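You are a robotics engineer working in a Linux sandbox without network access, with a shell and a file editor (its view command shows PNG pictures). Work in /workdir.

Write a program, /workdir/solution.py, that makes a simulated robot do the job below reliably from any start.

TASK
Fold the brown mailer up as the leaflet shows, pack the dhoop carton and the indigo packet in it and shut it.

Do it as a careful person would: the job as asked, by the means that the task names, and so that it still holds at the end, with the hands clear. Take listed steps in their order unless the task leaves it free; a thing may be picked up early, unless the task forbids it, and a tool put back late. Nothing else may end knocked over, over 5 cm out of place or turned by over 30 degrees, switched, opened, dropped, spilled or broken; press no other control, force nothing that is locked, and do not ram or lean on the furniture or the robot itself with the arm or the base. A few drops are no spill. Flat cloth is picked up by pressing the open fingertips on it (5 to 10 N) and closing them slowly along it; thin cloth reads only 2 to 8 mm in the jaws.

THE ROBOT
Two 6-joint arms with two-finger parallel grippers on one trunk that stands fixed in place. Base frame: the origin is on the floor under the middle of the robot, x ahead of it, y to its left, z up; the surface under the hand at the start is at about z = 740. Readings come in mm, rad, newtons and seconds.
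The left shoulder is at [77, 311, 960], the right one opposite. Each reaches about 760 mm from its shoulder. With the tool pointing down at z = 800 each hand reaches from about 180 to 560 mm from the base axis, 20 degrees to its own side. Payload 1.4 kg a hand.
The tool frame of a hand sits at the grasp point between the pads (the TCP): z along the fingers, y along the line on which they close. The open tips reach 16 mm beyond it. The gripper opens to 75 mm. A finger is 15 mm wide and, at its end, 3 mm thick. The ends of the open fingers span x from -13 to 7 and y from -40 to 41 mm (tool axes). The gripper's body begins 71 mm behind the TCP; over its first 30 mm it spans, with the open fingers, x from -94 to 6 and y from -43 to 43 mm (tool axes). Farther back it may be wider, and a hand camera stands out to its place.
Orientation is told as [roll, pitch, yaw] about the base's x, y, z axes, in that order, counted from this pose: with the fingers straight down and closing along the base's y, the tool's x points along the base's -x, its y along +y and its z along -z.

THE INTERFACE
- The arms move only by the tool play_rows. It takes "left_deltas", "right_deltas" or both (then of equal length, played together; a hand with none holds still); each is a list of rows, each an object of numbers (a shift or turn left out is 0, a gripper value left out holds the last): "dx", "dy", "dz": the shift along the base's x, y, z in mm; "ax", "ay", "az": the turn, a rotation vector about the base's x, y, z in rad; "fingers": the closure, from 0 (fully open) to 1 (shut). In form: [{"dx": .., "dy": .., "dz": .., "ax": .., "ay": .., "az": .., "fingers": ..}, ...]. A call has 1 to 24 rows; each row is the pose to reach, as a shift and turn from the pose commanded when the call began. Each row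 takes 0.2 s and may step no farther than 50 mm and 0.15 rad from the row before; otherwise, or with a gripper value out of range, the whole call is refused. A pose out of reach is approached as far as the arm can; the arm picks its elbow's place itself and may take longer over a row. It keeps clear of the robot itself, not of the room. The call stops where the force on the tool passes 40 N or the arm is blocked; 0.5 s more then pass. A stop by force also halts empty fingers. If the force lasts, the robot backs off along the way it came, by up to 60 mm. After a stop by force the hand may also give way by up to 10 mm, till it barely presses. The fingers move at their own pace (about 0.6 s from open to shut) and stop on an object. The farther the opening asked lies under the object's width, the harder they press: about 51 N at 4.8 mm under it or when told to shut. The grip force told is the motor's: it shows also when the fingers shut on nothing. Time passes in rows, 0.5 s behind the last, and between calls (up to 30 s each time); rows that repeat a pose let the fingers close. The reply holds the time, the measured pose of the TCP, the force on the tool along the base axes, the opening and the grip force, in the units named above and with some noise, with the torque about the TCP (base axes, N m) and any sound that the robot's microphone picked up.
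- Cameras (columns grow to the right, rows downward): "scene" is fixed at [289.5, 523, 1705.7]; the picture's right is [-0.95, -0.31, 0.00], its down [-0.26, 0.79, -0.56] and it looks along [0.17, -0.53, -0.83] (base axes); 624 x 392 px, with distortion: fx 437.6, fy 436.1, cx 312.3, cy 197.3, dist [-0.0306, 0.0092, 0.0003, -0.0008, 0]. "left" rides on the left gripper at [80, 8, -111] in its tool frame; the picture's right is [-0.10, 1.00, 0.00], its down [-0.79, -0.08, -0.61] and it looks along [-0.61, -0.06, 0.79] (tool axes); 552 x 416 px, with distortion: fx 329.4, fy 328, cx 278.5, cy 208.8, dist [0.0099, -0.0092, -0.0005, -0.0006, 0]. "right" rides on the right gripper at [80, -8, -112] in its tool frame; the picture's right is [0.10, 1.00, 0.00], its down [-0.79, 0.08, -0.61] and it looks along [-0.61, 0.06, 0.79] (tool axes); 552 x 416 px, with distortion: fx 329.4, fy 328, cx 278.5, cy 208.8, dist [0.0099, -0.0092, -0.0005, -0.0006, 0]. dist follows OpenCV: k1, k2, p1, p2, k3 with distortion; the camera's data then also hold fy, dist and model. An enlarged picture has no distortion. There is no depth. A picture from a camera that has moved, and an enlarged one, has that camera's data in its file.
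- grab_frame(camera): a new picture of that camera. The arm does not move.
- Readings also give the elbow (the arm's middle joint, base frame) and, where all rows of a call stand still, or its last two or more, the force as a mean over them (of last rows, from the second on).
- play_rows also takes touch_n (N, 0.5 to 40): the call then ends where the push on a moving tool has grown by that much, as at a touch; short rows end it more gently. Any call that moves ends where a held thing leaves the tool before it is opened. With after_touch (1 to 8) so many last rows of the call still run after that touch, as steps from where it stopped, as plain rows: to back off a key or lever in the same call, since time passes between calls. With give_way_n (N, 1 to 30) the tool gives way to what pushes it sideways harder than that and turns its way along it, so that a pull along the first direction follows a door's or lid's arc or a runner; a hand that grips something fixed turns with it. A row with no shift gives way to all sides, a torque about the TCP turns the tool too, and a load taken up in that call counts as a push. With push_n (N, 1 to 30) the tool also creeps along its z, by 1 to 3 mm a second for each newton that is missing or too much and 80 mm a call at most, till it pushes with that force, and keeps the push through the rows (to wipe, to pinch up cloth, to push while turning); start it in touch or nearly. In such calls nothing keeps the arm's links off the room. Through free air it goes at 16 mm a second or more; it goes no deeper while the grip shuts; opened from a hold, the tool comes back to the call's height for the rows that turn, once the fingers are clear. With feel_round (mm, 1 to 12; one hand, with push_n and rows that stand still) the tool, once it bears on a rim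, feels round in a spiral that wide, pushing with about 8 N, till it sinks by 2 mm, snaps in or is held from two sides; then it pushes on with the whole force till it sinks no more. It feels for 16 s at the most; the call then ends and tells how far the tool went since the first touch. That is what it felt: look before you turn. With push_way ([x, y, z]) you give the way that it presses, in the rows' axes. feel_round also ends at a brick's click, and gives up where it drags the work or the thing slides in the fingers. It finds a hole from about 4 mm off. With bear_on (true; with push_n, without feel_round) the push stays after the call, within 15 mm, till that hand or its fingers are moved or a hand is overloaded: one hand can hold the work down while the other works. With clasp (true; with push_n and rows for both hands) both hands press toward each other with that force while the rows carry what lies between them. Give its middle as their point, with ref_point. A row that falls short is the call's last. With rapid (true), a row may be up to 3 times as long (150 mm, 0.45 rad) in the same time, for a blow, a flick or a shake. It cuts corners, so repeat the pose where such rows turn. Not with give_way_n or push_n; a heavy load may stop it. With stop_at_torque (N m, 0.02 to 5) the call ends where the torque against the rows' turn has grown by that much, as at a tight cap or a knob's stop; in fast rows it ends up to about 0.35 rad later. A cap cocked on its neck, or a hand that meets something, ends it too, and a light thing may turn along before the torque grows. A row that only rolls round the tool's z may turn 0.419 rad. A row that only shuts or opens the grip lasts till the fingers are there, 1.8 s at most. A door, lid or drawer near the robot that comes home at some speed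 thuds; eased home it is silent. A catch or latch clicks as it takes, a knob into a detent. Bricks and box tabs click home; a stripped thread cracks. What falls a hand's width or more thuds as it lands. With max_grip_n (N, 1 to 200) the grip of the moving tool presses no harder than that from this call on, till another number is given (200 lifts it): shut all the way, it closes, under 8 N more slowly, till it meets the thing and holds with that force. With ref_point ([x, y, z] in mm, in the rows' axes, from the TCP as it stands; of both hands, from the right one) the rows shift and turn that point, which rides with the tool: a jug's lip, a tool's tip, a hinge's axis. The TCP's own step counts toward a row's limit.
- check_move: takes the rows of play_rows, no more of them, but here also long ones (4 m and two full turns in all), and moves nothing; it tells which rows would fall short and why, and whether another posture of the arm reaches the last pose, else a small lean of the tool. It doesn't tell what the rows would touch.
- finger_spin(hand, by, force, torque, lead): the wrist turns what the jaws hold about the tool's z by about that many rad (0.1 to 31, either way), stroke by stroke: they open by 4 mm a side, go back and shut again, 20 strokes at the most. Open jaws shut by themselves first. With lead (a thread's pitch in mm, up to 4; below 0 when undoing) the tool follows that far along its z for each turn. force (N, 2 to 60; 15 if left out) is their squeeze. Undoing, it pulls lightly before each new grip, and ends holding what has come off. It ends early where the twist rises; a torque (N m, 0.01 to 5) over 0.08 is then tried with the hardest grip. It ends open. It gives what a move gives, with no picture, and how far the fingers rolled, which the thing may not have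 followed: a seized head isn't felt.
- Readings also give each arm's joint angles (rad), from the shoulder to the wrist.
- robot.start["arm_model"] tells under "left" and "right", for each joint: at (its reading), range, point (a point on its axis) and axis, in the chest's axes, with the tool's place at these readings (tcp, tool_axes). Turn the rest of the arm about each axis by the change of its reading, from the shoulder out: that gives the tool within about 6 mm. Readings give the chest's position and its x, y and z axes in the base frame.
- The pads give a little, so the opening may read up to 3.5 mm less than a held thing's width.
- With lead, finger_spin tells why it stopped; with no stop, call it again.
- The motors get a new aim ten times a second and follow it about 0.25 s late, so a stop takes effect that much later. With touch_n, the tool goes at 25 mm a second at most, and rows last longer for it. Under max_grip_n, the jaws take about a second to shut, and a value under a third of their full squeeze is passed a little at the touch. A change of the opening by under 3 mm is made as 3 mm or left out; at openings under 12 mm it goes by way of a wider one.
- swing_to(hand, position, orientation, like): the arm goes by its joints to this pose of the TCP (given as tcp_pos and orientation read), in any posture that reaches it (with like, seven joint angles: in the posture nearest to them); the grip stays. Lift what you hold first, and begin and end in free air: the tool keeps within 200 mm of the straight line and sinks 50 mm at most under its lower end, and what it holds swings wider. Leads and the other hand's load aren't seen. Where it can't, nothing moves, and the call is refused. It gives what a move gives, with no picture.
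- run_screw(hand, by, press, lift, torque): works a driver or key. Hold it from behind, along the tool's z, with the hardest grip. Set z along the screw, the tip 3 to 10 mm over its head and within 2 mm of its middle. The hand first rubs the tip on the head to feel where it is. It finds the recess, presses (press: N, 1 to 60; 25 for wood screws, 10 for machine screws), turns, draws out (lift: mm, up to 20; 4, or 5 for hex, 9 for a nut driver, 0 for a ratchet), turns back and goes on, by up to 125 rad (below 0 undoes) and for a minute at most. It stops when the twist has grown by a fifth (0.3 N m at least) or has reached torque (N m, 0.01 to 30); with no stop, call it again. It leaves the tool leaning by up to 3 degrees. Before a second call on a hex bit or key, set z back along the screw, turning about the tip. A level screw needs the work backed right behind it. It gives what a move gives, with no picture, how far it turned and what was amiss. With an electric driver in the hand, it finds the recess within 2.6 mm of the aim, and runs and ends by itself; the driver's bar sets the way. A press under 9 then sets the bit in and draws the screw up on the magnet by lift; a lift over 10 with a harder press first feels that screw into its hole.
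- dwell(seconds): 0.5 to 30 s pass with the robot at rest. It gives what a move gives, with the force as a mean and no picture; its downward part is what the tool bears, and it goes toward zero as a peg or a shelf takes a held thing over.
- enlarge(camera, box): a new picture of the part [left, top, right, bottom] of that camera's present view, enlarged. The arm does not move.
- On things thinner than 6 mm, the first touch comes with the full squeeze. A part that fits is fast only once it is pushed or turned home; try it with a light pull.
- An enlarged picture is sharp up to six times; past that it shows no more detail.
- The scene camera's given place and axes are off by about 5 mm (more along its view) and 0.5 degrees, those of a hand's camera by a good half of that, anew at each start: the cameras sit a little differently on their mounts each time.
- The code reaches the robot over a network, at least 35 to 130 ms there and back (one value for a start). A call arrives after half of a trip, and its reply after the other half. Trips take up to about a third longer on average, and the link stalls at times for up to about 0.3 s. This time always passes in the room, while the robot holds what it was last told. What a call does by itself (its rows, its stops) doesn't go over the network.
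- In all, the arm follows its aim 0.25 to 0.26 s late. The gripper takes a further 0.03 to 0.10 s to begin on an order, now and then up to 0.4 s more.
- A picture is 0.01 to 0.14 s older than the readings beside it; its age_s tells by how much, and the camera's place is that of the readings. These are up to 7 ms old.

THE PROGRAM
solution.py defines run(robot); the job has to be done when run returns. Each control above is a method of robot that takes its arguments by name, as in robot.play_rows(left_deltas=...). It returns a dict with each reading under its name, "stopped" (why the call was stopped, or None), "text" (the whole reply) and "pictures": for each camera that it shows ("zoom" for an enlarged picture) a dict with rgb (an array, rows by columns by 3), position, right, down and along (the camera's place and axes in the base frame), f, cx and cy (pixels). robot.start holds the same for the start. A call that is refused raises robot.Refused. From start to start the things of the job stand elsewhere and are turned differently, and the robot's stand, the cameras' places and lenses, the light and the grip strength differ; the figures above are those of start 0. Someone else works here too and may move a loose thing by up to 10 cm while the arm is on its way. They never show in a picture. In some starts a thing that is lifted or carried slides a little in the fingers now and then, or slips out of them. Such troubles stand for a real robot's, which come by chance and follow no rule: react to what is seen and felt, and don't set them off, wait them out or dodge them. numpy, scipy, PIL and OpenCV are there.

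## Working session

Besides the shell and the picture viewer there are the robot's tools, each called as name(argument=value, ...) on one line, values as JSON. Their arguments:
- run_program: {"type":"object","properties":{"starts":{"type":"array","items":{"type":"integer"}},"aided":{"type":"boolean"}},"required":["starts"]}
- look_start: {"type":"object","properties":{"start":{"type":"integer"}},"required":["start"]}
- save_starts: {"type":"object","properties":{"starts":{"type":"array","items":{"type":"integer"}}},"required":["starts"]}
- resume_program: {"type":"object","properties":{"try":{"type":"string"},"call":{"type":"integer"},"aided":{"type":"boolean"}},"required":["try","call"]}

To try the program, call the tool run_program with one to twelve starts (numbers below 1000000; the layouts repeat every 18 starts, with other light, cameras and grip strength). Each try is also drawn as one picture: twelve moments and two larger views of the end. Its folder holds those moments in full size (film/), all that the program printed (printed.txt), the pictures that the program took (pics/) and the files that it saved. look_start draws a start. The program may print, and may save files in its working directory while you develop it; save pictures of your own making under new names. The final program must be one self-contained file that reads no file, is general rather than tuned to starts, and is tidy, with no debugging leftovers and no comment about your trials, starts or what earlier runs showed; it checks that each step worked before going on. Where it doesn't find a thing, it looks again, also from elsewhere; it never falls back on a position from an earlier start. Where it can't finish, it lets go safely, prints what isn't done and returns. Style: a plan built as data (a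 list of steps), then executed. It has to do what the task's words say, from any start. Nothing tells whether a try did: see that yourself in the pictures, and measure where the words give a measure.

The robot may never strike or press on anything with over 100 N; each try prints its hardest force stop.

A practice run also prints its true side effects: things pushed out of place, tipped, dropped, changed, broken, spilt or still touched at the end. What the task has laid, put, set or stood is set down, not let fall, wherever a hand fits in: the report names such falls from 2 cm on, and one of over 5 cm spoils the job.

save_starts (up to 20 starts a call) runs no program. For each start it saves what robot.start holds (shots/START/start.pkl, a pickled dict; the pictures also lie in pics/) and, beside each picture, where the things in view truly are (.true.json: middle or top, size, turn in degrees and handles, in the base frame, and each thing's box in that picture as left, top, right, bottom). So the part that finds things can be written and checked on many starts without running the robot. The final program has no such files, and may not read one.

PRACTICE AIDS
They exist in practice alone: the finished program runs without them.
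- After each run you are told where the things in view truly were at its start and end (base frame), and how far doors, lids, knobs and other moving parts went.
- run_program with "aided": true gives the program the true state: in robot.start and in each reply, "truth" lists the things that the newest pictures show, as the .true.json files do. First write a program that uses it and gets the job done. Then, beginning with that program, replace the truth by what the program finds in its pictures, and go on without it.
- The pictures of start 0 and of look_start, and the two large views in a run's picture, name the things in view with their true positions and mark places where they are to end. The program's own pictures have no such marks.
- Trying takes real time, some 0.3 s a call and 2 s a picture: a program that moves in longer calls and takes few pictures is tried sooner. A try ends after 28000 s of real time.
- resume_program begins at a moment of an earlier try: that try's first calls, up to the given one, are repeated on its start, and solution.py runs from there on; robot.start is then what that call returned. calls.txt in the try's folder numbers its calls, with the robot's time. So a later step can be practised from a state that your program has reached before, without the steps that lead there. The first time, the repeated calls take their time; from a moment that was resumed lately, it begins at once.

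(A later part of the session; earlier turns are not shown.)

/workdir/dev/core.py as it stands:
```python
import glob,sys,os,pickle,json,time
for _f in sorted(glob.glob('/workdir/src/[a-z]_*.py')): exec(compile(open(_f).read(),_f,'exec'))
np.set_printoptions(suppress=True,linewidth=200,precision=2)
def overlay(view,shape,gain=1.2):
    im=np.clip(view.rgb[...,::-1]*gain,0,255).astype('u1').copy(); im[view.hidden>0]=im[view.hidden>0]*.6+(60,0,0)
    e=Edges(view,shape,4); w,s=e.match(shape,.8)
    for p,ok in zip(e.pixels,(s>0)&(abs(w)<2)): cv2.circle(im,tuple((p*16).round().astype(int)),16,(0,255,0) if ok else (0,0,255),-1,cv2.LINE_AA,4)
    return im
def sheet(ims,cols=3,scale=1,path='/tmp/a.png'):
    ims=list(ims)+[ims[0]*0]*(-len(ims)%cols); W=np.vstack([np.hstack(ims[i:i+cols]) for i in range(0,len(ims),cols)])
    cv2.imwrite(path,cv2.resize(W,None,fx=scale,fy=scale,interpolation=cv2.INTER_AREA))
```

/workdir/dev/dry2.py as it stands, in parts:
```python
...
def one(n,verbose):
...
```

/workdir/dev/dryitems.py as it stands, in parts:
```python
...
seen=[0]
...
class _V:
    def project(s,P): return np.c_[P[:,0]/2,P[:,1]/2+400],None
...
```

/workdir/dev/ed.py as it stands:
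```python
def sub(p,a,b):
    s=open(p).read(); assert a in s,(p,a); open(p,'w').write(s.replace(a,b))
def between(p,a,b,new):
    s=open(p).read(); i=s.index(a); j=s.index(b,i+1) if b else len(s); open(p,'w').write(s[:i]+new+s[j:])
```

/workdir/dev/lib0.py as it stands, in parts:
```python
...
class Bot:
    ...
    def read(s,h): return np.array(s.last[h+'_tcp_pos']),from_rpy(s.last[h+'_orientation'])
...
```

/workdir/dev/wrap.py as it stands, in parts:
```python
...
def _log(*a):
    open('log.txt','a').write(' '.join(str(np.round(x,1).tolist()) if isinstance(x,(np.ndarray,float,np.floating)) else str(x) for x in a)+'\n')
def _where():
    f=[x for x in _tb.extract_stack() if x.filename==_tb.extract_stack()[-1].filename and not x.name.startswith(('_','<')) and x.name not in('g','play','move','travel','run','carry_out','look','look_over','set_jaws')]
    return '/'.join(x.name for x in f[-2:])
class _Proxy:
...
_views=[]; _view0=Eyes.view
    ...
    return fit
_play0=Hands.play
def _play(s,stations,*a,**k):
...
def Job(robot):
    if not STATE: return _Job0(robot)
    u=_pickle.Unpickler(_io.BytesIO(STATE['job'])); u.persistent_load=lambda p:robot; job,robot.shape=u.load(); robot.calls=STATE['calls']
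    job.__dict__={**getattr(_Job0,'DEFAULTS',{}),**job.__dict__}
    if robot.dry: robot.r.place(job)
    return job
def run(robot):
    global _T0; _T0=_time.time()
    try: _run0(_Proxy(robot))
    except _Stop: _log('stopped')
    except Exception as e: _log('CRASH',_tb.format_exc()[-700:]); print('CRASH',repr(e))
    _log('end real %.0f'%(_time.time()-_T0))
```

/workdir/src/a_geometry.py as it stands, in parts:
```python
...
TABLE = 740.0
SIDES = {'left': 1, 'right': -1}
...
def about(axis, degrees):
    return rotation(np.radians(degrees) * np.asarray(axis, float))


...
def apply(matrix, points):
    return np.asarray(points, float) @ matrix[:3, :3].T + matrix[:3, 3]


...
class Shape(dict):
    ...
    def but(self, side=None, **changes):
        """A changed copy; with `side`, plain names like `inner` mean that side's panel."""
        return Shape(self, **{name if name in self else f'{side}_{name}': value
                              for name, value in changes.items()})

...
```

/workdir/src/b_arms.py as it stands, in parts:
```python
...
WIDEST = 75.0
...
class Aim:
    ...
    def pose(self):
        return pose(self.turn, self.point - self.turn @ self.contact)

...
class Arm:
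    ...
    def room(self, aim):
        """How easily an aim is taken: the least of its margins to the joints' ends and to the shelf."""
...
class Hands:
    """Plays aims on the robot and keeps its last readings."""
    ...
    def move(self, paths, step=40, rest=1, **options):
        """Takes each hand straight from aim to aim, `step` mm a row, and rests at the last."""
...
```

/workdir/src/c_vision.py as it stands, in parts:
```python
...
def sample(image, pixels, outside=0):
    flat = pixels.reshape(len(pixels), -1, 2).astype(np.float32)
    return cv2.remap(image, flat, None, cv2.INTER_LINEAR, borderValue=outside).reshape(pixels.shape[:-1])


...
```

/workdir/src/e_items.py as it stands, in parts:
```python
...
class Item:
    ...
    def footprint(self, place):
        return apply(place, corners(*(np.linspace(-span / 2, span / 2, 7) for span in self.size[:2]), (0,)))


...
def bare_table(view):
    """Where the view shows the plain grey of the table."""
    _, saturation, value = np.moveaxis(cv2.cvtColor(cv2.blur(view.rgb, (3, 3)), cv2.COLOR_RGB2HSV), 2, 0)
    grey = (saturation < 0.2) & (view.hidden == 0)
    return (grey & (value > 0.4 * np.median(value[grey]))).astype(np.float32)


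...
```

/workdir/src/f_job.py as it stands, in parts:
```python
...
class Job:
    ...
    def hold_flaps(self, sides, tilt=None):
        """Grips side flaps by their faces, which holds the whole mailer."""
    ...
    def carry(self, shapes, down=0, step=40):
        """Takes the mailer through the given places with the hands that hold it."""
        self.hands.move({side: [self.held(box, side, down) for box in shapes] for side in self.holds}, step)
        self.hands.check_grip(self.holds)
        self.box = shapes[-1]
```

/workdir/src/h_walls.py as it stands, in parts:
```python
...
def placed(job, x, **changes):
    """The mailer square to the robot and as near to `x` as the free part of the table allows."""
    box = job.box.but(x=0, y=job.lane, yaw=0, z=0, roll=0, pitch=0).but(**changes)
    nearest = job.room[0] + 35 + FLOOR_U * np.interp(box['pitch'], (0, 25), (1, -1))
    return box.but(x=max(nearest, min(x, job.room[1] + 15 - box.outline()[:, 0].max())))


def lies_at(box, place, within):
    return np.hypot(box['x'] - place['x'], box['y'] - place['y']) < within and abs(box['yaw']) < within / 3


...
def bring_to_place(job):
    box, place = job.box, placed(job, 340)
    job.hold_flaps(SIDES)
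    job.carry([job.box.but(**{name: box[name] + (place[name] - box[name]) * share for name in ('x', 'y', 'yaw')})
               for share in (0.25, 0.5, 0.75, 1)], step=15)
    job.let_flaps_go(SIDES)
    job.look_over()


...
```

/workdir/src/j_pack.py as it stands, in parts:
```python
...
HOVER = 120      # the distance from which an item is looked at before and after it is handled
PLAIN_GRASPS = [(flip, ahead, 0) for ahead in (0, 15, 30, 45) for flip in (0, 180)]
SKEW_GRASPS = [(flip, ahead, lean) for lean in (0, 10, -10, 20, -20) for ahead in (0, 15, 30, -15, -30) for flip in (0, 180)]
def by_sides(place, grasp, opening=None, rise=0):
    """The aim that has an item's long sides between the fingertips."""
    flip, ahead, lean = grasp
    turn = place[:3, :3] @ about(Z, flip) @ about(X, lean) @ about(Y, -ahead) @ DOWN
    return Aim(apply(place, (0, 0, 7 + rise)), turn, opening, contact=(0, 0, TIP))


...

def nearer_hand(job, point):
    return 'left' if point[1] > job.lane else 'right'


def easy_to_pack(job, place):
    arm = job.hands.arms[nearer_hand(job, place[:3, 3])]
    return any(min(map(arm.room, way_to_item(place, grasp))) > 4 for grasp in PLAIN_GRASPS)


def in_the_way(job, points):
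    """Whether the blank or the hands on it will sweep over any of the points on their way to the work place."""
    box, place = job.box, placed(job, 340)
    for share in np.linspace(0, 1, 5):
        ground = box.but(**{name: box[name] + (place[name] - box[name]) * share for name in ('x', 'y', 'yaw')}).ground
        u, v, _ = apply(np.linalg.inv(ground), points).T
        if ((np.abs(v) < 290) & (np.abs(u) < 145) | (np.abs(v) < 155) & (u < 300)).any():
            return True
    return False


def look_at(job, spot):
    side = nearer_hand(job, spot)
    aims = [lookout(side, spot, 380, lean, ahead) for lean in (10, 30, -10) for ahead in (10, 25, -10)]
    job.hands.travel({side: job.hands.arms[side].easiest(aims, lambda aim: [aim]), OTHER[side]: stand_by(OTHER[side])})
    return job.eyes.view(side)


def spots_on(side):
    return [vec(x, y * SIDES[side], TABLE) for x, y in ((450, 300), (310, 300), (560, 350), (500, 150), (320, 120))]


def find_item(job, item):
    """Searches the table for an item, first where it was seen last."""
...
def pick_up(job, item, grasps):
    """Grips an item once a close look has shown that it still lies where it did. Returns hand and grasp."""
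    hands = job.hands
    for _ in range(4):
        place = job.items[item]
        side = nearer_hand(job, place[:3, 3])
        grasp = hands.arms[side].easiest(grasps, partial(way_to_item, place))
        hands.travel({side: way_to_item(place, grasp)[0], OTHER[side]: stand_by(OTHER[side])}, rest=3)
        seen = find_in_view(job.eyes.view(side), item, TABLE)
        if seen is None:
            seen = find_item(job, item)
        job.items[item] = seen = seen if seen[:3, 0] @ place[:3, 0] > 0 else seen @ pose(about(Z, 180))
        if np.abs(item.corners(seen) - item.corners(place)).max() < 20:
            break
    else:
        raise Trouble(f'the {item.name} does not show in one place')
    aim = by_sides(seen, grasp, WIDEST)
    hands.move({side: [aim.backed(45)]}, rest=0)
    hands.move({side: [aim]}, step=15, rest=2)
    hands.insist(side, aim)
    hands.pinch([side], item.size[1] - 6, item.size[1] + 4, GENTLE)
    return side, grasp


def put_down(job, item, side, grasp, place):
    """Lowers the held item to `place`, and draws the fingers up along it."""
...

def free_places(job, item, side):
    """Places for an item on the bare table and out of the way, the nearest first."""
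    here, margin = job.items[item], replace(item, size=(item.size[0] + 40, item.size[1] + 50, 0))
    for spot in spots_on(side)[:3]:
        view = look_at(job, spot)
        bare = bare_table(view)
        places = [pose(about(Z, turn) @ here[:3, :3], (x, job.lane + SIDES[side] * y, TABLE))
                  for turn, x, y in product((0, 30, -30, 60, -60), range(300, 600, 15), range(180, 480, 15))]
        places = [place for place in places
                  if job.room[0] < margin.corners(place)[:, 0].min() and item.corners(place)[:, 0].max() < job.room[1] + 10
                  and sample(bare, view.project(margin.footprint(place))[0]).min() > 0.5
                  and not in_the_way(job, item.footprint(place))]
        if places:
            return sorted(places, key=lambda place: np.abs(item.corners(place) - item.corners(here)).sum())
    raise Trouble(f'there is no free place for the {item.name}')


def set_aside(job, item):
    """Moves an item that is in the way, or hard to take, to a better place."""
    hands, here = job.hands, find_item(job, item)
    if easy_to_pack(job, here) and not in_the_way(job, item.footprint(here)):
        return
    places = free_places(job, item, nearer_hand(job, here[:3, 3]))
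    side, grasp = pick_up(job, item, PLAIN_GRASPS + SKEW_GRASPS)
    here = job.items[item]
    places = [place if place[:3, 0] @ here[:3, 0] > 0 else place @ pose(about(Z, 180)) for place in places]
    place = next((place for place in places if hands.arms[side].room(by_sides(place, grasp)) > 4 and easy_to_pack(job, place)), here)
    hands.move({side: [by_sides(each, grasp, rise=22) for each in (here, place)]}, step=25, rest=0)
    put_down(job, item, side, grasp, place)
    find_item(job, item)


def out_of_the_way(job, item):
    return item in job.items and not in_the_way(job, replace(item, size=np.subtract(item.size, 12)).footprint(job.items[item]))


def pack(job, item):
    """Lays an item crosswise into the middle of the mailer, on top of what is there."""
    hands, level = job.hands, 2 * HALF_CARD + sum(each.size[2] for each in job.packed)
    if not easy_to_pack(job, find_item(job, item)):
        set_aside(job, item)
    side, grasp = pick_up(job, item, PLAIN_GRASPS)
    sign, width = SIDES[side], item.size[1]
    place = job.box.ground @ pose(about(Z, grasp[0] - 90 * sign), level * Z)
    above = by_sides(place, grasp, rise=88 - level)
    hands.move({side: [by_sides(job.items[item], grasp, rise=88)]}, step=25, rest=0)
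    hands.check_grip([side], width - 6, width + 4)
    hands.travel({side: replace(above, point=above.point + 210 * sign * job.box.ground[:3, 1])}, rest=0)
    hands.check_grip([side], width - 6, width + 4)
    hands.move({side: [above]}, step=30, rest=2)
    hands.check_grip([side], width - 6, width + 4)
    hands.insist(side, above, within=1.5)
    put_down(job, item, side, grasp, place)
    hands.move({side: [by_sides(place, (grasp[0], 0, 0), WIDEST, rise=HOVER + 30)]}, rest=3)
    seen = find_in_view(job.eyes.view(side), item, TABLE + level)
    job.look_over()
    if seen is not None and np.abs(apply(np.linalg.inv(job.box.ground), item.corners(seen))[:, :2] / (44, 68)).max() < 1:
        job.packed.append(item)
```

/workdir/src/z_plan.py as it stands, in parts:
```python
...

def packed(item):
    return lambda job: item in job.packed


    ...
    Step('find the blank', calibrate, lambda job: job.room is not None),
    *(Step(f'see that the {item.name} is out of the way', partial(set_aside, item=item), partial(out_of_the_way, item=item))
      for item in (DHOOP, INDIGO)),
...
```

```bash
cd /workdir; python3 - <<'E'
import sys; sys.path.insert(0,'dev')
from ed import *
p='src/j_pack.py'
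between(p,'def in_the_way','def look_at','''def clearance(job, points):
    """How far some points stay from where the blank and the hands on it will be during the folding."""
    box, place = job.box, placed(job, 340)
    body, flaps, hands = (-122, 290, 142), (-58, 58, 230), (-45, 75, 275)       # least u, greatest u, greatest |v|
    zones = [(box, hands), (place, hands), (place.but(x=place['x'] + 45), hands)]
    zones += product(way_between(box, place), (body, flaps))
    gaps = []
    for shape, (near, far, wide) in zones:
        u, v, _ = apply(np.linalg.inv(shape.ground), points).T
        gaps.append(np.max([near - u, u - far, np.abs(v) - wide], axis=0).min(axis=0))
    return np.min(gaps, axis=0)


''')
between(p,'def free_places','def pack(','''def free_places(job, item, side):
    """Places for an item on the bare table: first those out of the way, the nearest of them ahead."""
    here, grown = job.items[item], replace(item, size=np.add(item.size, 36))
    places = [pose(about(Z, turn) @ here[:3, :3], (x, job.lane + SIDES[side] * y, TABLE))
              for turn, x, y in product((0, 30, -30, 60, -60), range(300, 600, 15), range(180, 480, 15))]
    bare = np.zeros((len(places), 49))
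    for spot in spots_on(side)[:3]:
        view = look_at(job, spot)
        points = np.array([grown.footprint(place) for place in places])
        bare += sample(bare_table(view), view.project(points.reshape(-1, 3))[0].reshape(-1, 49, 2))
    footprints = np.array([item.footprint(place) for place in places])
    x = footprints[..., 0]
    usable = (bare.min(axis=1) > 0.5) & (x.min(axis=1) > job.room[0] + 20) & (x.max(axis=1) < job.room[1] + 10)
    merits = np.minimum(clearance(job, footprints), 25) - 0.03 * np.abs(footprints - item.footprint(here)).max(axis=(1, 2))
    return [places[index] for index in np.argsort(-merits) if usable[index] and merits[index] > -10]


def set_aside(job, item):
    """Moves an item to a better place, if it is in the way or hard to take and there is one."""
    hands, here = job.hands, find_item(job, item)
    if easy_to_pack(job, here) and clearance(job, item.footprint(here)) > 10:
        return
    places = free_places(job, item, nearer_hand(job, here[:3, 3]))
    side, grasp = pick_up(job, item, PLAIN_GRASPS + SKEW_GRASPS)
    here = job.items[item]
    places = [turned_like(place, here) for place in places]
    place = next((place for place in places
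                  if hands.arms[side].room(by_sides(place, grasp)) > 4 and easy_to_pack(job, place)), here)
    hands.move({side: [by_sides(each, grasp, rise=22) for each in (here, place)]}, step=25, rest=0)
    put_down(job, item, side, grasp, place)
    find_item(job, item)


''')
sub(p,"seen if seen[:3, 0] @ place[:3, 0] > 0 else seen @ pose(about(Z, 180))","turned_like(seen, place)")
sub(p,"def nearer_hand",'''def turned_like(place, other):
    """The same place of an item, with its ends named so that they point as in another."""
    return place if place[:3, 0] @ other[:3, 0] > 0 else place @ pose(about(Z, 180))


def nearer_hand''')
sub(p,"for ahead in (0, 15, 30, 45) for flip","for ahead in (15, 0, 30, 45) for flip")
sub('src/z_plan.py',"partial(out_of_the_way, item=item)","found(item)")
sub('src/z_plan.py',"def packed(item)","def found(item):\n    return lambda job: item in job.items\n\n\ndef packed(item)")
sub('src/h_walls.py','''    job.carry([job.box.but(**{name: box[name] + (place[name] - box[name]) * share for name in ('x', 'y', 'yaw')})
               for share in (0.25, 0.5, 0.75, 1)], step=15)
''','''    job.carry(way_between(job.box, placed(job, 340))[1:], step=15)
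''')
sub('src/h_walls.py',"    box, place = job.box, placed(job, 340)\n    job.hold_flaps(SIDES)\n","    job.hold_flaps(SIDES)\n")
sub('src/h_walls.py',"def lies_at(",'''def way_between(box, place):
    return [box.but(**{name: box[name] + (place[name] - box[name]) * share for name in ('x', 'y', 'yaw')})
            for share in np.linspace(0, 1, 5)]


def lies_at(''')
E
./b; export OMP_NUM_THREADS=1; time python3 dev/dry2.py | sed 's/see that the //; s/ is out of the way//' | grep -v "fold up the front wall: \[lim lj4 .\]$" | sed -E 's/\[put \([0-9, -]*\) \[3[0-9]*\. +-?[0-9]+\. 7[46][13]\.\] 0\]//' | grep -v ": *$"
```

```text
--- 0: 284 calls 
  dhoop carton: [put (180, 15, 0) [345. 330. 740.] 0]
  indigo packet: [put (0, 0, 10) [ 555. -330.  740.] 0]
  pack the dhoop carton:  [lim lj4 2]
--- 1: 271 calls 
  dhoop carton: [leaflet l 8] [put (180, 0, 10) [525. 270. 740.] 0]
  pack the indigo packet:  [lim rj4 0]
--- 2: 283 calls 
  dhoop carton: [put (180, 15, 0) [525. 330. 740.] 0]
  indigo packet: [put (180, 15, 0) [ 570. -240.  740.] 0]
  pack the indigo packet:  [lim rj4 1]
--- 3: 257 calls 
  pack the indigo packet:  [lim rj4 0]
--- 4: 283 calls 
  dhoop carton: [put (0, 15, 0) [585. 345. 740.] 0]
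  indigo packet: [put (180, 15, 0) [ 405. -345.  740.] 0]
  pack the indigo packet:  [lim rj4 0]
--- 5: 271 calls 
  indigo packet: [put (180, 15, 0) [ 480. -360.  740.] 0]
  pack the indigo packet:  [lim rj4 1]
--- 6: 270 calls 
  dhoop carton: [put (180, 0, 0) [510. 280. 740.] 0]
  pack the dhoop carton:  [lim lj4 1]
  fold the wings: [lim rj4 0] [lim rj6 0]
--- 7: 270 calls 
  indigo packet: [put (0, 15, 0) [ 510. -389.  740.] 0]
  pack the dhoop carton:  [lim lj4 2]
--- 8: 257 calls 
  pack the indigo packet:  [lim rj4 1]
--- 9: 283 calls 
  dhoop carton: [put (180, -15, 0) [360. 375. 740.] 0]
  indigo packet: [put (0, -15, 0) [ 300. -345.  740.] 0]
  pack the indigo packet:  [lim rj4 0]
--- 10: 270 calls 
  dhoop carton: [put (180, 15, 0) [570. 268. 740.] 0]
  pack the dhoop carton:  [lim lj4 0]
  fold the wings: [lim rj4 0] [lim rj6 0]
--- 11: 270 calls 
  dhoop carton: [put (0, 15, 0) [480. 236. 740.] 0]
  raise the side flaps: [shelf l 7]
  crease the back wall: [shelf l 3] [shelf r 4]
  fold up the front wall: [shelf l 1]
  pack the dhoop carton:  [lim lj4 1]
  fold the wings: [lim rj4 0] [lim rj6 0]
--- 12: 270 calls 
  indigo packet: [put (0, 15, 10) [ 555. -225.  740.] 0]
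  pack the indigo packet:  [lim rj4 1]
--- 13: 270 calls 
  dhoop carton: [put (0, 30, 0) [510. 285. 740.] 0]
  raise the side flaps: [blank near dhoop 9]
  bring the blank to the work place: [blank near dhoop 9]
  pack the indigo packet:  [lim rj4 1]
--- 14: 283 calls 
  dhoop carton: [put (0, 15, 0) [534. 259. 740.] 0]
  indigo packet: [put (0, 15, 0) [ 555. -255.  740.] 0]
  pack the indigo packet:  [lim rj4 1]
--- 15: 271 calls 
  indigo packet: [put (180, 15, 0) [ 585. -285.  740.] 0] [lim rj4 3]
  bring the blank to the work place: [hand near dhoop 0]
  pack the indigo packet:  [lim rj4 1]
--- 16: 283 calls 
  dhoop carton: [put (0, 15, 0) [585. 280. 740.] 0]
  indigo packet: [put (0, 15, 0) [ 345. -350.  740.] 0]
  pack the indigo packet:  [lim rj4 2]
--- 17: 270 calls 
  indigo packet: [put (0, 15, 0) [ 540. -285.  740.] 0]
  pack the indigo packet:  [lim rj4 1]
real	1m23.178s
user	2m42.903s
sys	0m1.129s
```

```bash
cd /workdir; python3 - <<'E'
import sys; sys.path.insert(0,'dev')
from ed import *
p='src/j_pack.py'
sub(p,"clearance(job, item.footprint(here)) > 10:","clearance(job, item.footprint(here)) > 0:")
sub(p,"(-122, 290, 142), (-58, 58, 230), (-45, 75, 275)","(-128, 295, 148), (-64, 64, 236), (-50, 75, 275)")
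sub(p,"np.minimum(clearance(job, footprints), 25)","np.minimum(clearance(job, footprints), 20)")
sub(p,"by_sides(place, (grasp[0], 0, 0), WIDEST, rise=HOVER + 30)","by_sides(place, (grasp[0], 12, 0), WIDEST, rise=HOVER + 20)")
sub(p,"    side, grasp = pick_up(job, item, PLAIN_GRASPS + SKEW_GRASPS)","    if not places:\n        return\n    side, grasp = pick_up(job, item, PLAIN_GRASPS + SKEW_GRASPS)")
sub('dev/wrap.py',"_play0=Hands.play","""_find0=find_in_view
def find_in_view(view,item,level):
    P=_find0(view,item,level); r=_RB[0]; t=r.fresh.get(item.name); s='none'
    if P is not None: s='%.0f,%.0f y%.0f'%(*P[:2,3],np.degrees(np.arctan2(P[1,0],P[0,0])))
    if t: s+=' true %s y%s t%s'%(t['centre'],t.get('yaw'),t.get('tilt'))
    _log(' item',r.calls,_where(),item.name[:5],s); _pickle.dump(dict(view=_views[-1],item=item.name,level=level,got=P,truth=t),open('item%04d.pkl'%r.calls,'wb')); return P
_RB=[]
_play0=Hands.play""")
sub('dev/wrap.py',"    try: _run0(_Proxy(robot))","    _RB[:]=[_Proxy(robot)]\n    try: _run0(_RB[0])")
sub('dev/wrap.py',"    job.__dict__={**getattr(_Job0,'DEFAULTS',{}),**job.__dict__}","    job.__dict__={'items':{},'packed':[],**job.__dict__}")
E
grep -n "Eyes.view" dev/dryitems.py; ./b moves=1; export OMP_NUM_THREADS=1; python3 dev/dry2.py 5 14 -v
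```

```text
27:g['put_down']=_put; g['bare_table']=_bare; g['find_in_view']=lambda v,it,level:TRUE[it]; G.Eyes.view=lambda s,side:_V()
--- 5: 271 calls 
  see that the indigo packet is out of the way: [put (180, 15, 0) [ 480. -360.  740.] 0]
  fold up the front wall: [let_flaps_go lim lj4 0]
  pack the dhoop carton: [put (180, 15, 0) [385.   0. 743.] 0]
  pack the indigo packet: [put (0, 15, 0) [385.   0. 761.] 0]
--- 14: 260 calls 
  fold up the front wall: [let_flaps_go lim lj4 3]
  pack the dhoop carton: [put (0, 15, 0) [385.   0. 743.] 0]
  pack the indigo packet: [put (0, 15, 0) [385.   0. 761.] 0]
```

run_program(starts=[5,0,9,16], aided=true)

```text
start 5: the program ran to its end; ended at 96 s after 60 calls; force stops 0; side effects: none; picture: runs/061_start5/film.png
truly, at the start (base frame, mm): brown mailer middle [393.0, 37.0, 741.0], turned -84.0 degrees; dhoop carton middle [391.0, 367.0, 749.0], turned 173.0 degrees; brown mailer inside top [397.0, 37.0, 743.0], turned -84.0 degrees; indigo packet middle [427.0, -303.0, 751.0], turned -109.0 degrees; brown mailer left wall top middle [376.0, 198.0, 741.0], turned to 0.0 degrees (shut 90.0, open 0.0); brown mailer left inner wall middle [373.0, 233.0, 741.0], turned to 0.0 degrees (shut 90.0, open 0.0); brown mailer left outer wall middle [380.0, 162.0, 741.0], turned to -0.0 degrees (shut 90.0, open 0.0); brown mailer left front ear middle [294.0, 142.0, 741.0], turned to -0.0 degrees (shut 90.0, open 0.0); brown mailer right front ear middle [317.0, -86.0, 741.0], turned to -0.0 degrees (shut 90.0, open 0.0); brown mailer left back ear middle [468.0, 160.0, 741.0], turned to 0.0 degrees (shut 90.0, open 0.0); brown mailer front wall middle [304.0, 28.0, 741.0], turned to 0.0 degrees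 (shut 90.0, open 0.0); brown mailer right outer wall middle [406.0, -88.0, 741.0], turned to -0.0 degrees (shut 90.0, open 0.0); brown mailer right wall top middle [409.0, -124.0, 741.0], turned to 0.0 degrees (shut 90.0, open 0.0); brown mailer right inner wall middle [413.0, -159.0, 741.0], turned to 0.0 degrees (shut 90.0, open 0.0); brown mailer back wall middle [481.0, 46.0, 741.0], turned to -0.0 degrees (shut 90.0, open 0.0); brown mailer left lid wing middle [558.0, 161.0, 741.0], turned to 0.0 degrees (shut 90.0, open 0.0)
truly, at the end (base frame, mm): brown mailer middle [393.0, 37.0, 741.0], turned -84.0 degrees; dhoop carton middle [391.0, 367.0, 749.0], turned 173.0 degrees; brown mailer inside top [397.0, 37.0, 743.0], turned -84.0 degrees; indigo packet middle [427.0, -303.0, 751.0], turned -109.0 degrees; brown mailer left front ear middle [294.0, 142.0, 741.0], turned to -0.0 degrees (shut 90.0, open 0.0); brown mailer front wall middle [304.0, 28.0, 741.0], turned to 0.0 degrees (shut 90.0, open 0.0); brown mailer left outer wall middle [380.0, 162.0, 741.0], turned to -0.0 degrees (shut 90.0, open 0.0); brown mailer left wall top middle [376.0, 198.0, 741.0], turned to 0.0 degrees (shut 90.0, open 0.0); brown mailer left inner wall middle [373.0, 233.0, 741.0], turned to 0.0 degrees (shut 90.0, open 0.0); brown mailer right inner wall middle [413.0, -159.0, 741.0], turned to 0.0 degrees (shut 90.0, open 0.0); brown mailer left back ear middle [468.0, 160.0, 741.0], turned to 0.0 degrees (shut 90.0, open 0.0); brown mailer right front ear middle [317.0, -86.0, 741.0], turned to -0.0 degrees (shut 90.0, open 0.0); brown mailer right wall top middle [409.0, -124.0, 741.0], turned to 0.0 degrees (shut 90.0, open 0.0); brown mailer back wall middle [481.0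, 46.0, 741.0], turned to -0.0 degrees (shut 90.0, open 0.0); brown mailer right outer wall middle [406.0, -88.0, 741.0], turned to -0.0 degrees (shut 90.0, open 0.0); brown mailer left lid wing middle [558.0, 161.0, 741.0], turned to 0.0 degrees (shut 90.0, open 0.0)
truly, parts that move: brown mailer left wall top turns from 90 (shut) to 0 (open) degrees: 0 at the start, 0 to 0 on the way, 0 at the end; brown mailer left inner wall turns from 90 (shut) to 0 (open) degrees: 0 at the start, 0 to 0 on the way, 0 at the end; brown mailer left outer wall turns from 90 (shut) to 0 (open) degrees: -0 at the start, -0 to -0 on the way, -0 at the end; brown mailer left front ear turns from 90 (shut) to 0 (open) degrees: -0 at the start, -0 to -0 on the way, -0 at the end; brown mailer right front ear turns from 90 (shut) to 0 (open) degrees: -0 at the start, -0 to -0 on the way, -0 at the end; brown mailer left back ear turns from 90 (shut) to 0 (open) degrees: 0 at the start, 0 to 0 on the way, 0 at the end; brown mailer front wall turns from 90 (shut) to 0 (open) degrees: 0 at the start, 0 to 0 on the way, 0 at the end; brown mailer right outer wall turns from 90 (shut) to 0 (open) degrees: -0 at the start, -0 to -0 on the way, -0 at the end
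CRASH Trouble('the indigo packet is not to be seen')

start 0: the program ran to its end; ended at 91 s after 58 calls; force stops 0; side effects: none; picture: runs/061_start0/film.png
truly, at the start (base frame, mm): brown mailer middle [413.0, -31.0, 741.0], turned -110.0 degrees; dhoop carton middle [397.0, 266.0, 749.0], turned -153.0 degrees; brown mailer inside top [417.0, -32.0, 743.0], turned -110.0 degrees; indigo packet middle [637.0, -256.0, 751.0], turned -96.0 degrees; brown mailer right inner wall middle [345.0, -216.0, 741.0], turned to 0.0 degrees (shut 90.0, open 0.0); brown mailer right wall top middle [358.0, -183.0, 741.0], turned to 0.0 degrees (shut 90.0, open 0.0); yellow t-shirt middle [494.0, -860.0, 742.0], its own corners (two of the hem, then the upper outer ends) [[289.0, -1011.0, 742.0], [290.0, -710.0, 743.0], [596.0, -630.0, 743.0], [596.0, -1091.0, 743.0]], the middle of its top edge [674.0, -860.0, 742.0], 100% lying open; brown mailer left front ear middle [370.0, 107.0, 741.0], turned to -0.0 degrees (shut 90.0, open 0.0); brown mailer left inner wall middle [480.0, 154.0, 741.0], turned to 0.0 degrees (shut 90.0, open 0.0); brown mailer right outer wall middle [370.0, -149.0, 741.0], turned to -0.0 degrees (shut 90.0, open 0.0); brown mailer right back ear middle [456.0, -169.0, 741.0], turned to 0.0 degrees (shut 90.0, open 0.0)
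truly, at the end (base frame, mm): brown mailer middle [413.0, -31.0, 741.0], turned -110.0 degrees; dhoop carton middle [397.0, 266.0, 749.0], turned -153.0 degrees; brown mailer inside top [417.0, -32.0, 743.0], turned -110.0 degrees; indigo packet middle [637.0, -256.0, 751.0], turned -96.0 degrees; brown mailer right front ear middle [291.0, -109.0, 741.0], turned to -0.0 degrees (shut 90.0, open 0.0); brown mailer right inner wall middle [345.0, -216.0, 741.0], turned to 0.0 degrees (shut 90.0, open 0.0); brown mailer right wall top middle [358.0, -183.0, 741.0], turned to 0.0 degrees (shut 90.0, open 0.0); brown mailer right outer wall middle [370.0, -149.0, 741.0], turned to -0.0 degrees (shut 90.0, open 0.0); brown mailer front wall middle [330.0, -1.0, 741.0], turned to 0.0 degrees (shut 90.0, open 0.0); brown mailer right back ear middle [456.0, -169.0, 741.0], turned to 0.0 degrees (shut 90.0, open 0.0); brown mailer left inner wall middle [480.0, 154.0, 741.0], turned to 0.0 degrees (shut 90.0, open 0.0); brown mailer left front ear middle [370.0, 107.0, 741.0], turned to -0.0 degrees (shut 90.0, open 0.0); brown mailer back wall middle [497.0, -62.0, 741.0], turned to -0.0 degrees (shut 90.0, open 0.0); brown mailer left wall top middle [468.0, 121.0, 741.0], turned to 0.0 degrees (shut 90.0, open 0.0); brown mailer right lid wing middle [543.0, -191.0, 741.0], turned to 0.0 degrees (shut 90.0, open 0.0); brown mailer left outer wall middle [456.0, 87.0, 741.0], turned to -0.0 degrees (shut 90.0, open 0.0)
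truly, parts that move: brown mailer right inner wall turns from 90 (shut) to 0 (open) degrees: 0 at the start, 0 to 0 on the way, 0 at the end; brown mailer right wall top turns from 90 (shut) to 0 (open) degrees: 0 at the start, 0 to 0 on the way, 0 at the end; brown mailer left front ear turns from 90 (shut) to 0 (open) degrees: -0 at the start, -0 to -0 on the way, -0 at the end; brown mailer left inner wall turns from 90 (shut) to 0 (open) degrees: 0 at the start, 0 to 0 on the way, 0 at the end; brown mailer right outer wall turns from 90 (shut) to 0 (open) degrees: -0 at the start, -0 to -0 on the way, -0 at the end; brown mailer right back ear turns from 90 (shut) to 0 (open) degrees: 0 at the start, 0 to 0 on the way, 0 at the end; brown mailer left outer wall turns from 90 (shut) to 0 (open) degrees: -0 at the start, -0 to -0 on the way, -0 at the end; brown mailer front wall turns from 90 (shut) to 0 (open) degrees: 0 at the start, 0 to 0 on the way, 0 at the end
CRASH Trouble('the dhoop carton is not to be seen')

start 9: the program ran to its end; ended at 90 s after 58 calls; force stops 0; side effects: none; picture: runs/061_start9/film.png
truly, at the start (base frame, mm): brown mailer middle [350.0, 30.0, 741.0], turned -109.0 degrees; dhoop carton middle [233.0, 365.0, 749.0], turned 153.0 degrees; brown mailer inside top [354.0, 29.0, 743.0], turned -109.0 degrees; indigo packet middle [222.0, -254.0, 751.0], turned 40.0 degrees; brown mailer right front ear middle [229.0, -50.0, 741.0], turned to -0.0 degrees (shut 90.0, open 0.0); brown mailer right outer wall middle [308.0, -89.0, 741.0], turned to -0.0 degrees (shut 90.0, open 0.0); brown mailer right wall top middle [297.0, -123.0, 741.0], turned to 0.0 degrees (shut 90.0, open 0.0); brown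 mailer front wall middle [266.0, 59.0, 741.0], turned to 0.0 degrees (shut 90.0, open 0.0); brown mailer right inner wall middle [285.0, -156.0, 741.0], turned to 0.0 degrees (shut 90.0, open 0.0); brown mailer right back ear middle [395.0, -107.0, 741.0], turned to 0.0 degrees (shut 90.0, open 0.0); brown mailer back wall middle [434.0, 1.0, 741.0], turned to -0.0 degrees (shut 90.0, open 0.0); brown mailer left front ear middle [305.0, 168.0, 741.0], turned to -0.0 degrees (shut 90.0, open 0.0); brown mailer left outer wall middle [391.0, 149.0, 741.0], turned to -0.0 degrees (shut 90.0, open 0.0); brown mailer left wall top middle [403.0, 183.0, 741.0], turned to 0.0 degrees (shut 90.0, open 0.0); brown mailer right lid wing middle [482.0, -128.0, 741.0], turned to 0.0 degrees (shut 90.0, open 0.0); brown mailer left inner wall middle [415.0, 216.0, 741.0], turned to 0.0 degrees (shut 90.0, open 0.0)
truly, at the end (base frame, mm): brown mailer middle [350.0, 30.0, 741.0], turned -109.0 degrees; dhoop carton middle [233.0, 365.0, 749.0], turned 153.0 degrees; brown mailer inside top [354.0, 29.0, 743.0], turned -109.0 degrees; indigo packet middle [222.0, -254.0, 751.0], turned 40.0 degrees; brown mailer right inner wall middle [285.0, -156.0, 741.0], turned to 0.0 degrees (shut 90.0, open 0.0); brown mailer right wall top middle [297.0, -123.0, 741.0], turned to 0.0 degrees (shut 90.0, open 0.0); brown mailer right front ear middle [229.0, -50.0, 741.0], turned to -0.0 degrees (shut 90.0, open 0.0); brown mailer right outer wall middle [308.0, -89.0, 741.0], turned to -0.0 degrees (shut 90.0, open 0.0); brown mailer left inner wall middle [415.0, 216.0, 741.0], turned to 0.0 degrees (shut 90.0, open 0.0); brown mailer right back ear middle [395.0, -107.0, 741.0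], turned to 0.0 degrees (shut 90.0, open 0.0); brown mailer left wall top middle [403.0, 183.0, 741.0], turned to 0.0 degrees (shut 90.0, open 0.0); brown mailer left front ear middle [305.0, 168.0, 741.0], turned to -0.0 degrees (shut 90.0, open 0.0); brown mailer front wall middle [266.0, 59.0, 741.0], turned to 0.0 degrees (shut 90.0, open 0.0); brown mailer left outer wall middle [391.0, 149.0, 741.0], turned to -0.0 degrees (shut 90.0, open 0.0); brown mailer right lid wing middle [482.0, -128.0, 741.0], turned to 0.0 degrees (shut 90.0, open 0.0); brown mailer back wall middle [434.0, 1.0, 741.0], turned to -0.0 degrees (shut 90.0, open 0.0)
truly, parts that move: brown mailer right front ear turns from 90 (shut) to 0 (open) degrees: -0 at the start, -0 to -0 on the way, -0 at the end; brown mailer right outer wall turns from 90 (shut) to 0 (open) degrees: -0 at the start, -0 to -0 on the way, -0 at the end; brown mailer right wall top turns from 90 (shut) to 0 (open) degrees: 0 at the start, 0 to 0 on the way, 0 at the end; brown mailer front wall turns from 90 (shut) to 0 (open) degrees: 0 at the start, 0 to 0 on the way, 0 at the end; brown mailer right inner wall turns from 90 (shut) to 0 (open) degrees: 0 at the start, 0 to 0 on the way, 0 at the end; brown mailer right back ear turns from 90 (shut) to 0 (open) degrees: 0 at the start, 0 to 0 on the way, 0 at the end; brown mailer back wall turns from 90 (shut) to 0 (open) degrees: -0 at the start, -0 to -0 on the way, -0 at the end; brown mailer left front ear turns from 90 (shut) to 0 (open) degrees: -0 at the start, -0 to -0 on the way, -0 at the end
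CRASH Trouble('the dhoop carton is not to be seen')

start 16: the program ran to its end; ended at 92 s after 58 calls; force stops 0; side effects: none; picture: runs/061_start16/film.png
truly, at the start (base frame, mm): brown mailer middle [361.0, -9.0, 741.0], turned -59.0 degrees; dhoop carton middle [348.0, 294.0, 749.0], turned -9.0 degrees; brown mailer inside top [364.0, -7.0, 743.0], turned -59.0 degrees; indigo packet middle [407.0, -253.0, 751.0], turned -74.0 degrees; brown mailer left outer wall middle [296.0, 99.0, 741.0], turned to -0.0 degrees (shut 90.0, open 0.0); brown mailer left wall top middle [277.0, 130.0, 741.0], turned to 0.0 degrees (shut 90.0, open 0.0); brown mailer left back ear middle [377.0, 135.0, 741.0], turned to 0.0 degrees (shut 90.0, open 0.0); brown mailer left inner wall middle [259.0, 160.0, 741.0], turned to 0.0 degrees (shut 90.0, open 0.0); brown mailer left front ear middle [227.0, 44.0, 741.0], turned to -0.0 degrees (shut 90.0, open 0.0); brown mailer back wall middle [437.0, 37.0, 741.0], turned to -0.0 degrees (shut 90.0, open 0.0); brown mailer left lid wing middle [458.0, 173.0, 741.0], turned to 0.0 degrees (shut 90.0, open 0.0); brown mailer front wall middle [285.0, -55.0, 741.0], turned to 0.0 degrees (shut 90.0, open 0.0); brown mailer lid middle [512.0, 82.0, 741.0], turned to -0.0 degrees (shut 90.0, open 0.0); brown mailer right back ear middle [496.0, -62.0, 741.0], turned to 0.0 degrees (shut 90.0, open 0.0); brown mailer right outer wall middle [426.0, -117.0, 741.0], turned to -0.0 degrees (shut 90.0, open 0.0); brown mailer right front ear middle [345.0, -153.0, 741.0], turned to -0.0 degrees (shut 90.0, open 0.0)
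truly, at the end (base frame, mm): brown mailer middle [361.0, -9.0, 741.0], turned -59.0 degrees; dhoop carton middle [348.0, 294.0, 749.0], turned -9.0 degrees; brown mailer inside top [364.0, -7.0, 743.0], turned -59.0 degrees; indigo packet middle [407.0, -253.0, 751.0], turned -74.0 degrees; brown mailer front wall middle [285.0, -55.0, 741.0], turned to 0.0 degrees (shut 90.0, open 0.0); brown mailer right front ear middle [345.0, -153.0, 741.0], turned to -0.0 degrees (shut 90.0, open 0.0); brown mailer left front ear middle [227.0, 44.0, 741.0], turned to -0.0 degrees (shut 90.0, open 0.0); brown mailer right outer wall middle [426.0, -117.0, 741.0], turned to -0.0 degrees (shut 90.0, open 0.0); brown mailer right wall top middle [445.0, -148.0, 741.0], turned to 0.0 degrees (shut 90.0, open 0.0); brown mailer left inner wall middle [259.0, 160.0, 741.0], turned to 0.0 degrees (shut 90.0, open 0.0); brown mailer left lid wing middle [458.0, 173.0, 741.0], turned to 0.0 degrees (shut 90.0, open 0.0); brown mailer right inner wall middle [463.0, -178.0, 741.0], turned to 0.0 degrees (shut 90.0, open 0.0); brown mailer left back ear middle [377.0, 135.0, 741.0], turned to 0.0 degrees (shut 90.0, open 0.0); brown mailer left outer wall middle [296.0, 99.0, 741.0], turned to -0.0 degrees (shut 90.0, open 0.0); brown mailer left wall top middle [277.0, 130.0, 741.0], turned to 0.0 degrees (shut 90.0, open 0.0); brown mailer back wall middle [437.0, 37.0, 741.0], turned to -0.0 degrees (shut 90.0, open 0.0)
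truly, parts that move: brown mailer left outer wall turns from 90 (shut) to 0 (open) degrees: -0 at the start, -0 to -0 on the way, -0 at the end; brown mailer left wall top turns from 90 (shut) to 0 (open) degrees: 0 at the start, 0 to 0 on the way, 0 at the end; brown mailer left back ear turns from 90 (shut) to 0 (open) degrees: 0 at the start, 0 to 0 on the way, 0 at the end; brown mailer left inner wall turns from 90 (shut) to 0 (open) degrees: 0 at the start, 0 to 0 on the way, 0 at the end; brown mailer left front ear turns from 90 (shut) to 0 (open) degrees: -0 at the start, -0 to -0 on the way, -0 at the end; brown mailer back wall turns from 90 (shut) to 0 (open) degrees: -0 at the start, -0 to -0 on the way, -0 at the end; brown mailer left lid wing turns from 90 (shut) to 0 (open) degrees: 0 at the start, 0 to 0 on the way, 0 at the end; brown mailer front wall turns from 90 (shut) to 0 (open) degrees: 0 at the start, 0 to 0 on the way, 0 at the end
CRASH Trouble('the dhoop carton is not to be seen')
```

```bash
cd /workdir; W=170 ./lg -4; cat > dev/it.py <<'E'
exec(open('/workdir/dev/core.py').read())
def load_item(f):
    d=pickle.load(open(f,'rb')); call,side,cam,parts=d['view']; run=os.path.dirname(f)
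    c=sorted(glob.glob(f'{run}/pics/*_{side}.png')); return d,c
if __name__=='__main__': print(load_item(sorted(glob.glob('runs/061_start5/item*.pkl'))[0])[1][-12:])
E
python3 dev/it.py; tail -5 runs/061_start5/calls.txt; cat runs/061_start5/pics/$(ls runs/061_start5/pics | grep json | tail -1)
```

```text
### runs/061_start0
== find the blank call 0 t=0 real 0
 cal 18 [3.2, 1.7, 1.6, 2.9, 2.8, 3.0, 4.1, 3.0, 1.5, 2.3, 1.7, 0.8, 2.2, 2.1, 1.9, 2.9, 1.9, 1.5] {'left': [1.1, -0.2, 0.3, -3.8, -1.0, 3.0], 'right': [-1.0, 0.1, -0.0, 
== see that the dhoop carton is out of the way call 38 t=65 real 71
 item 40 find_item/find_in_view dhoop none true [397.0, 266.0, 749.0] y-153.0 t0
 item 42 find_item/find_in_view dhoop none true [397.0, 266.0, 749.0] y-153.0 t0
 item 44 find_item/find_in_view dhoop none true [397.0, 266.0, 749.0] y-153.0 t0
 item 46 find_item/find_in_view dhoop none true [397.0, 266.0, 749.0] y-153.0 t0
 item 48 find_item/find_in_view dhoop none true [397.0, 266.0, 749.0] y-153.0 t0
 item 50 find_item/find_in_view dhoop none true [397.0, 266.0, 749.0] y-153.0 t0
 item 52 find_item/find_in_view dhoop none true [397.0, 266.0, 749.0] y-153.0 t0
 item 54 find_item/find_in_view dhoop none true [397.0, 266.0, 749.0] y-153.0 t0
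 item 56 find_item/find_in_view dhoop none true [397.0, 266.0, 749.0] y-153.0 t0
 item 58 find_item/find_in_view dhoop none true [397.0, 266.0, 749.0] y-153.0 t0
CRASH Traceback (most recent call last):
  File "solution.py", line 1842, in run
    try: _run0(_RB[0])
         ~~~~~^^^^^^^^
  File "solution.py", line 1728, in run
    if not carry_out(job, step):
           ~~~~~~~~~^^^^^^^^^^^
  File "solution.py", line 1832, in carry_out
    return _carry0(job,step)
  File "solution.py", line 1721, in carry_out
    step.act(job)
    ~~~~~~~~^^^^^
  File "solution.py", line 1524, in set_aside
    hands, here = job.hands, find_item(job, item)
                             ~~~~~~~~~^^^^^^^^^^^
  File "solution.py", line 1466, in find_item
    raise Trouble(f'the {item.name} is not to be seen')
<run_path>.Trouble: the dhoop carton is not to be seen

end real 101
### runs/061_start16
== find the blank call 0 t=0 real 0
 cal 17 [1.4, 2.4, 1.7, 2.3, 1.7, 1.3, 2.0, 2.1, 1.3, 2.2, 2.3, 1.5, 1.7, 1.8, 2.9, 1.4, 1.9] {'left': [0.6, -0.2, 0.2, -0.9, 0.8, 1.2], 'right': [-1.4, -0.6, 1.1, -0.6, 
== see that the dhoop carton is out of the way call 38 t=66 real 76
 item 40 find_item/find_in_view dhoop none true [348.0, 294.0, 749.0] y-9.0 t0
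 item 42 find_item/find_in_view dhoop none true [348.0, 294.0, 749.0] y-9.0 t0
 item 44 find_item/find_in_view dhoop none true [348.0, 294.0, 749.0] y-9.0 t0
 item 46 find_item/find_in_view dhoop none true [348.0, 294.0, 749.0] y-9.0 t0
 item 48 find_item/find_in_view dhoop none true [348.0, 294.0, 749.0] y-9.0 t0
 item 50 find_item/find_in_view dhoop none true [348.0, 294.0, 749.0] y-9.0 t0
 item 52 find_item/find_in_view dhoop none true [348.0, 294.0, 749.0] y-9.0 t0
 item 54 find_item/find_in_view dhoop none true [348.0, 294.0, 749.0] y-9.0 t0
 item 56 find_item/find_in_view dhoop none true [348.0, 294.0, 749.0] y-9.0 t0
 item 58 find_item/find_in_view dhoop none true [348.0, 294.0, 749.0] y-9.0 t0
CRASH Traceback (most recent call last):
  File "solution.py", line 1842, in run
    try: _run0(_RB[0])
         ~~~~~^^^^^^^^
  File "solution.py", line 1728, in run
    if not carry_out(job, step):
           ~~~~~~~~~^^^^^^^^^^^
  File "solution.py", line 1832, in carry_out
    return _carry0(job,step)
  File "solution.py", line 1721, in carry_out
    step.act(job)
    ~~~~~~~~^^^^^
  File "solution.py", line 1524, in set_aside
    hands, here = job.hands, find_item(job, item)
                             ~~~~~~~~~^^^^^^^^^^^
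  File "solution.py", line 1466, in find_item
    raise Trouble(f'the {item.name} is not to be seen')
<run_path>.Trouble: the dhoop carton is not to be seen

end real 105
### runs/061_start5
== find the blank call 0 t=0 real 0
 cal 18 [2.0, 2.0, 2.5, 1.7, 2.9, 2.7, 3.0, 2.4, 1.9, 2.6, 1.7, 1.7, 2.5, 2.4, 1.3, 2.5, 3.3, 1.9] {'left': [-0.4, -0.2, 0.5, 0.7, 1.0, 1.4], 'right': [1.5, -0.2, 0.4, -1
== see that the dhoop carton is out of the way call 38 t=68 real 75
 item 40 find_item/find_in_view dhoop 386,371 y174 true [391.0, 367.0, 749.0] y173.0 t0
== see that the indigo packet is out of the way call 40 t=71 real 78
 item 42 find_item/find_in_view indig none true [427.0, -303.0, 751.0] y-109.0 t0
 item 44 find_item/find_in_view indig none true [427.0, -303.0, 751.0] y-109.0 t0
 item 46 find_item/find_in_view indig none true [427.0, -303.0, 751.0] y-109.0 t0
 item 48 find_item/find_in_view indig none true [427.0, -303.0, 751.0] y-109.0 t0
 item 50 find_item/find_in_view indig none true [427.0, -303.0, 751.0] y-109.0 t0
 item 52 find_item/find_in_view indig none true [427.0, -303.0, 751.0] y-109.0 t0
 item 54 find_item/find_in_view indig none true [427.0, -303.0, 751.0] y-109.0 t0
 item 56 find_item/find_in_view indig none true [427.0, -303.0, 751.0] y-109.0 t0
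 item 58 find_item/find_in_view indig none true [427.0, -303.0, 751.0] y-109.0 t0
 item 60 find_item/find_in_view indig none true [427.0, -303.0, 751.0] y-109.0 t0
CRASH Traceback (most recent call last):
  File "solution.py", line 1842, in run
    try: _run0(_RB[0])
         ~~~~~^^^^^^^^
  File "solution.py", line 1728, in run
    if not carry_out(job, step):
           ~~~~~~~~~^^^^^^^^^^^
  File "solution.py", line 1832, in carry_out
    return _carry0(job,step)
  File "solution.py", line 1721, in carry_out
    step.act(job)
    ~~~~~~~~^^^^^
  File "solution.py", line 1524, in set_aside
    hands, here = job.hands, find_item(job, item)
                             ~~~~~~~~~^^^^^^^^^^^
  File "solution.py", line 1466, in find_item
    raise Trouble(f'the {item.name} is not to be seen')
<run_path>.Trouble: the indigo packet is not to be seen

end real 107
### runs/061_start9
== find the blank call 0 t=0 real 0
 cal 17 [1.7, 2.1, 1.2, 1.0, 1.6, 1.2, 2.6, 1.7, 2.3, 1.1, 2.2, 2.3, 2.2, 2.7, 1.8, 1.1, 2.7] {'left': [0.3, -0.1, 0.3, 0.9, 2.8, 2.5], 'right': [-0.0, 0.0, 0.2, -0.5, -1
== see that the dhoop carton is out of the way call 38 t=65 real 75
 item 40 find_item/find_in_view dhoop none true [233.0, 365.0, 749.0] y153.0 t0
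 item 42 find_item/find_in_view dhoop none true [233.0, 365.0, 749.0] y153.0 t0
 item 44 find_item/find_in_view dhoop none true [233.0, 365.0, 749.0] y153.0 t0
 item 46 find_item/find_in_view dhoop none true [233.0, 365.0, 749.0] y153.0 t0
 item 48 find_item/find_in_view dhoop none true [233.0, 365.0, 749.0] y153.0 t0
 item 50 find_item/find_in_view dhoop none true [233.0, 365.0, 749.0] y153.0 t0
 item 52 find_item/find_in_view dhoop none true [233.0, 365.0, 749.0] y153.0 t0
 item 54 find_item/find_in_view dhoop none true [233.0, 365.0, 749.0] y153.0 t0
 item 56 find_item/find_in_view dhoop none true [233.0, 365.0, 749.0] y153.0 t0
 item 58 find_item/find_in_view dhoop none true [233.0, 365.0, 749.0] y153.0 t0
CRASH Traceback (most recent call last):
  File "solution.py", line 1842, in run
    try: _run0(_RB[0])
         ~~~~~^^^^^^^^
  File "solution.py", line 1728, in run
    if not carry_out(job, step):
           ~~~~~~~~~^^^^^^^^^^^
  File "solution.py", line 1832, in carry_out
    return _carry0(job,step)
  File "solution.py", line 1721, in carry_out
    step.act(job)
    ~~~~~~~~^^^^^
  File "solution.py", line 1524, in set_aside
    hands, here = job.hands, find_item(job, item)
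                             ~~~~~~~~~^^^^^^^^^^^
  File "solution.py", line 1466, in find_item
    raise Trouble(f'the {item.name} is not to be seen')
<run_path>.Trouble: the dhoop carton is not to be seen

end real 103
['runs/061_start5/pics/010_left.png', 'runs/061_start5/pics/012_left.png', 'runs/061_start5/pics/015_left.png', 'runs/061_start5/pics/017_left.png', 'runs/061_start5/pics/020_left.png', 'runs/061_start5/pics/022_left.png', 'runs/061_start5/pics/050_left.png', 'runs/061_start5/pics/065_left.png', 'runs/061_start5/pics/067_left.png', 'runs/061_start5/pics/069_left.png', 'runs/061_start5/pics/072_left.png', 'runs/061_start5/pics/074_left.png']
56 91.0 s grab_frame
57 93.7 s play_rows
58 93.8 s grab_frame
59 96.2 s play_rows
60 96.3 s grab_frame
{"position": [99.0, 188.1, 1040.8], "right": [0.1627, 0.9709, -0.1756], "down": [0.6658, 0.0233, 0.7458], "along": [0.7281, -0.2383, -0.6426], "f": 329.4, "cx": 278.5, "cy": 208.8, "fy": 328.0, "dist": [0.0099, -0.0092, -0.0005, -0.0006, 0], "model": "radial", "age_s": 0.035}
```

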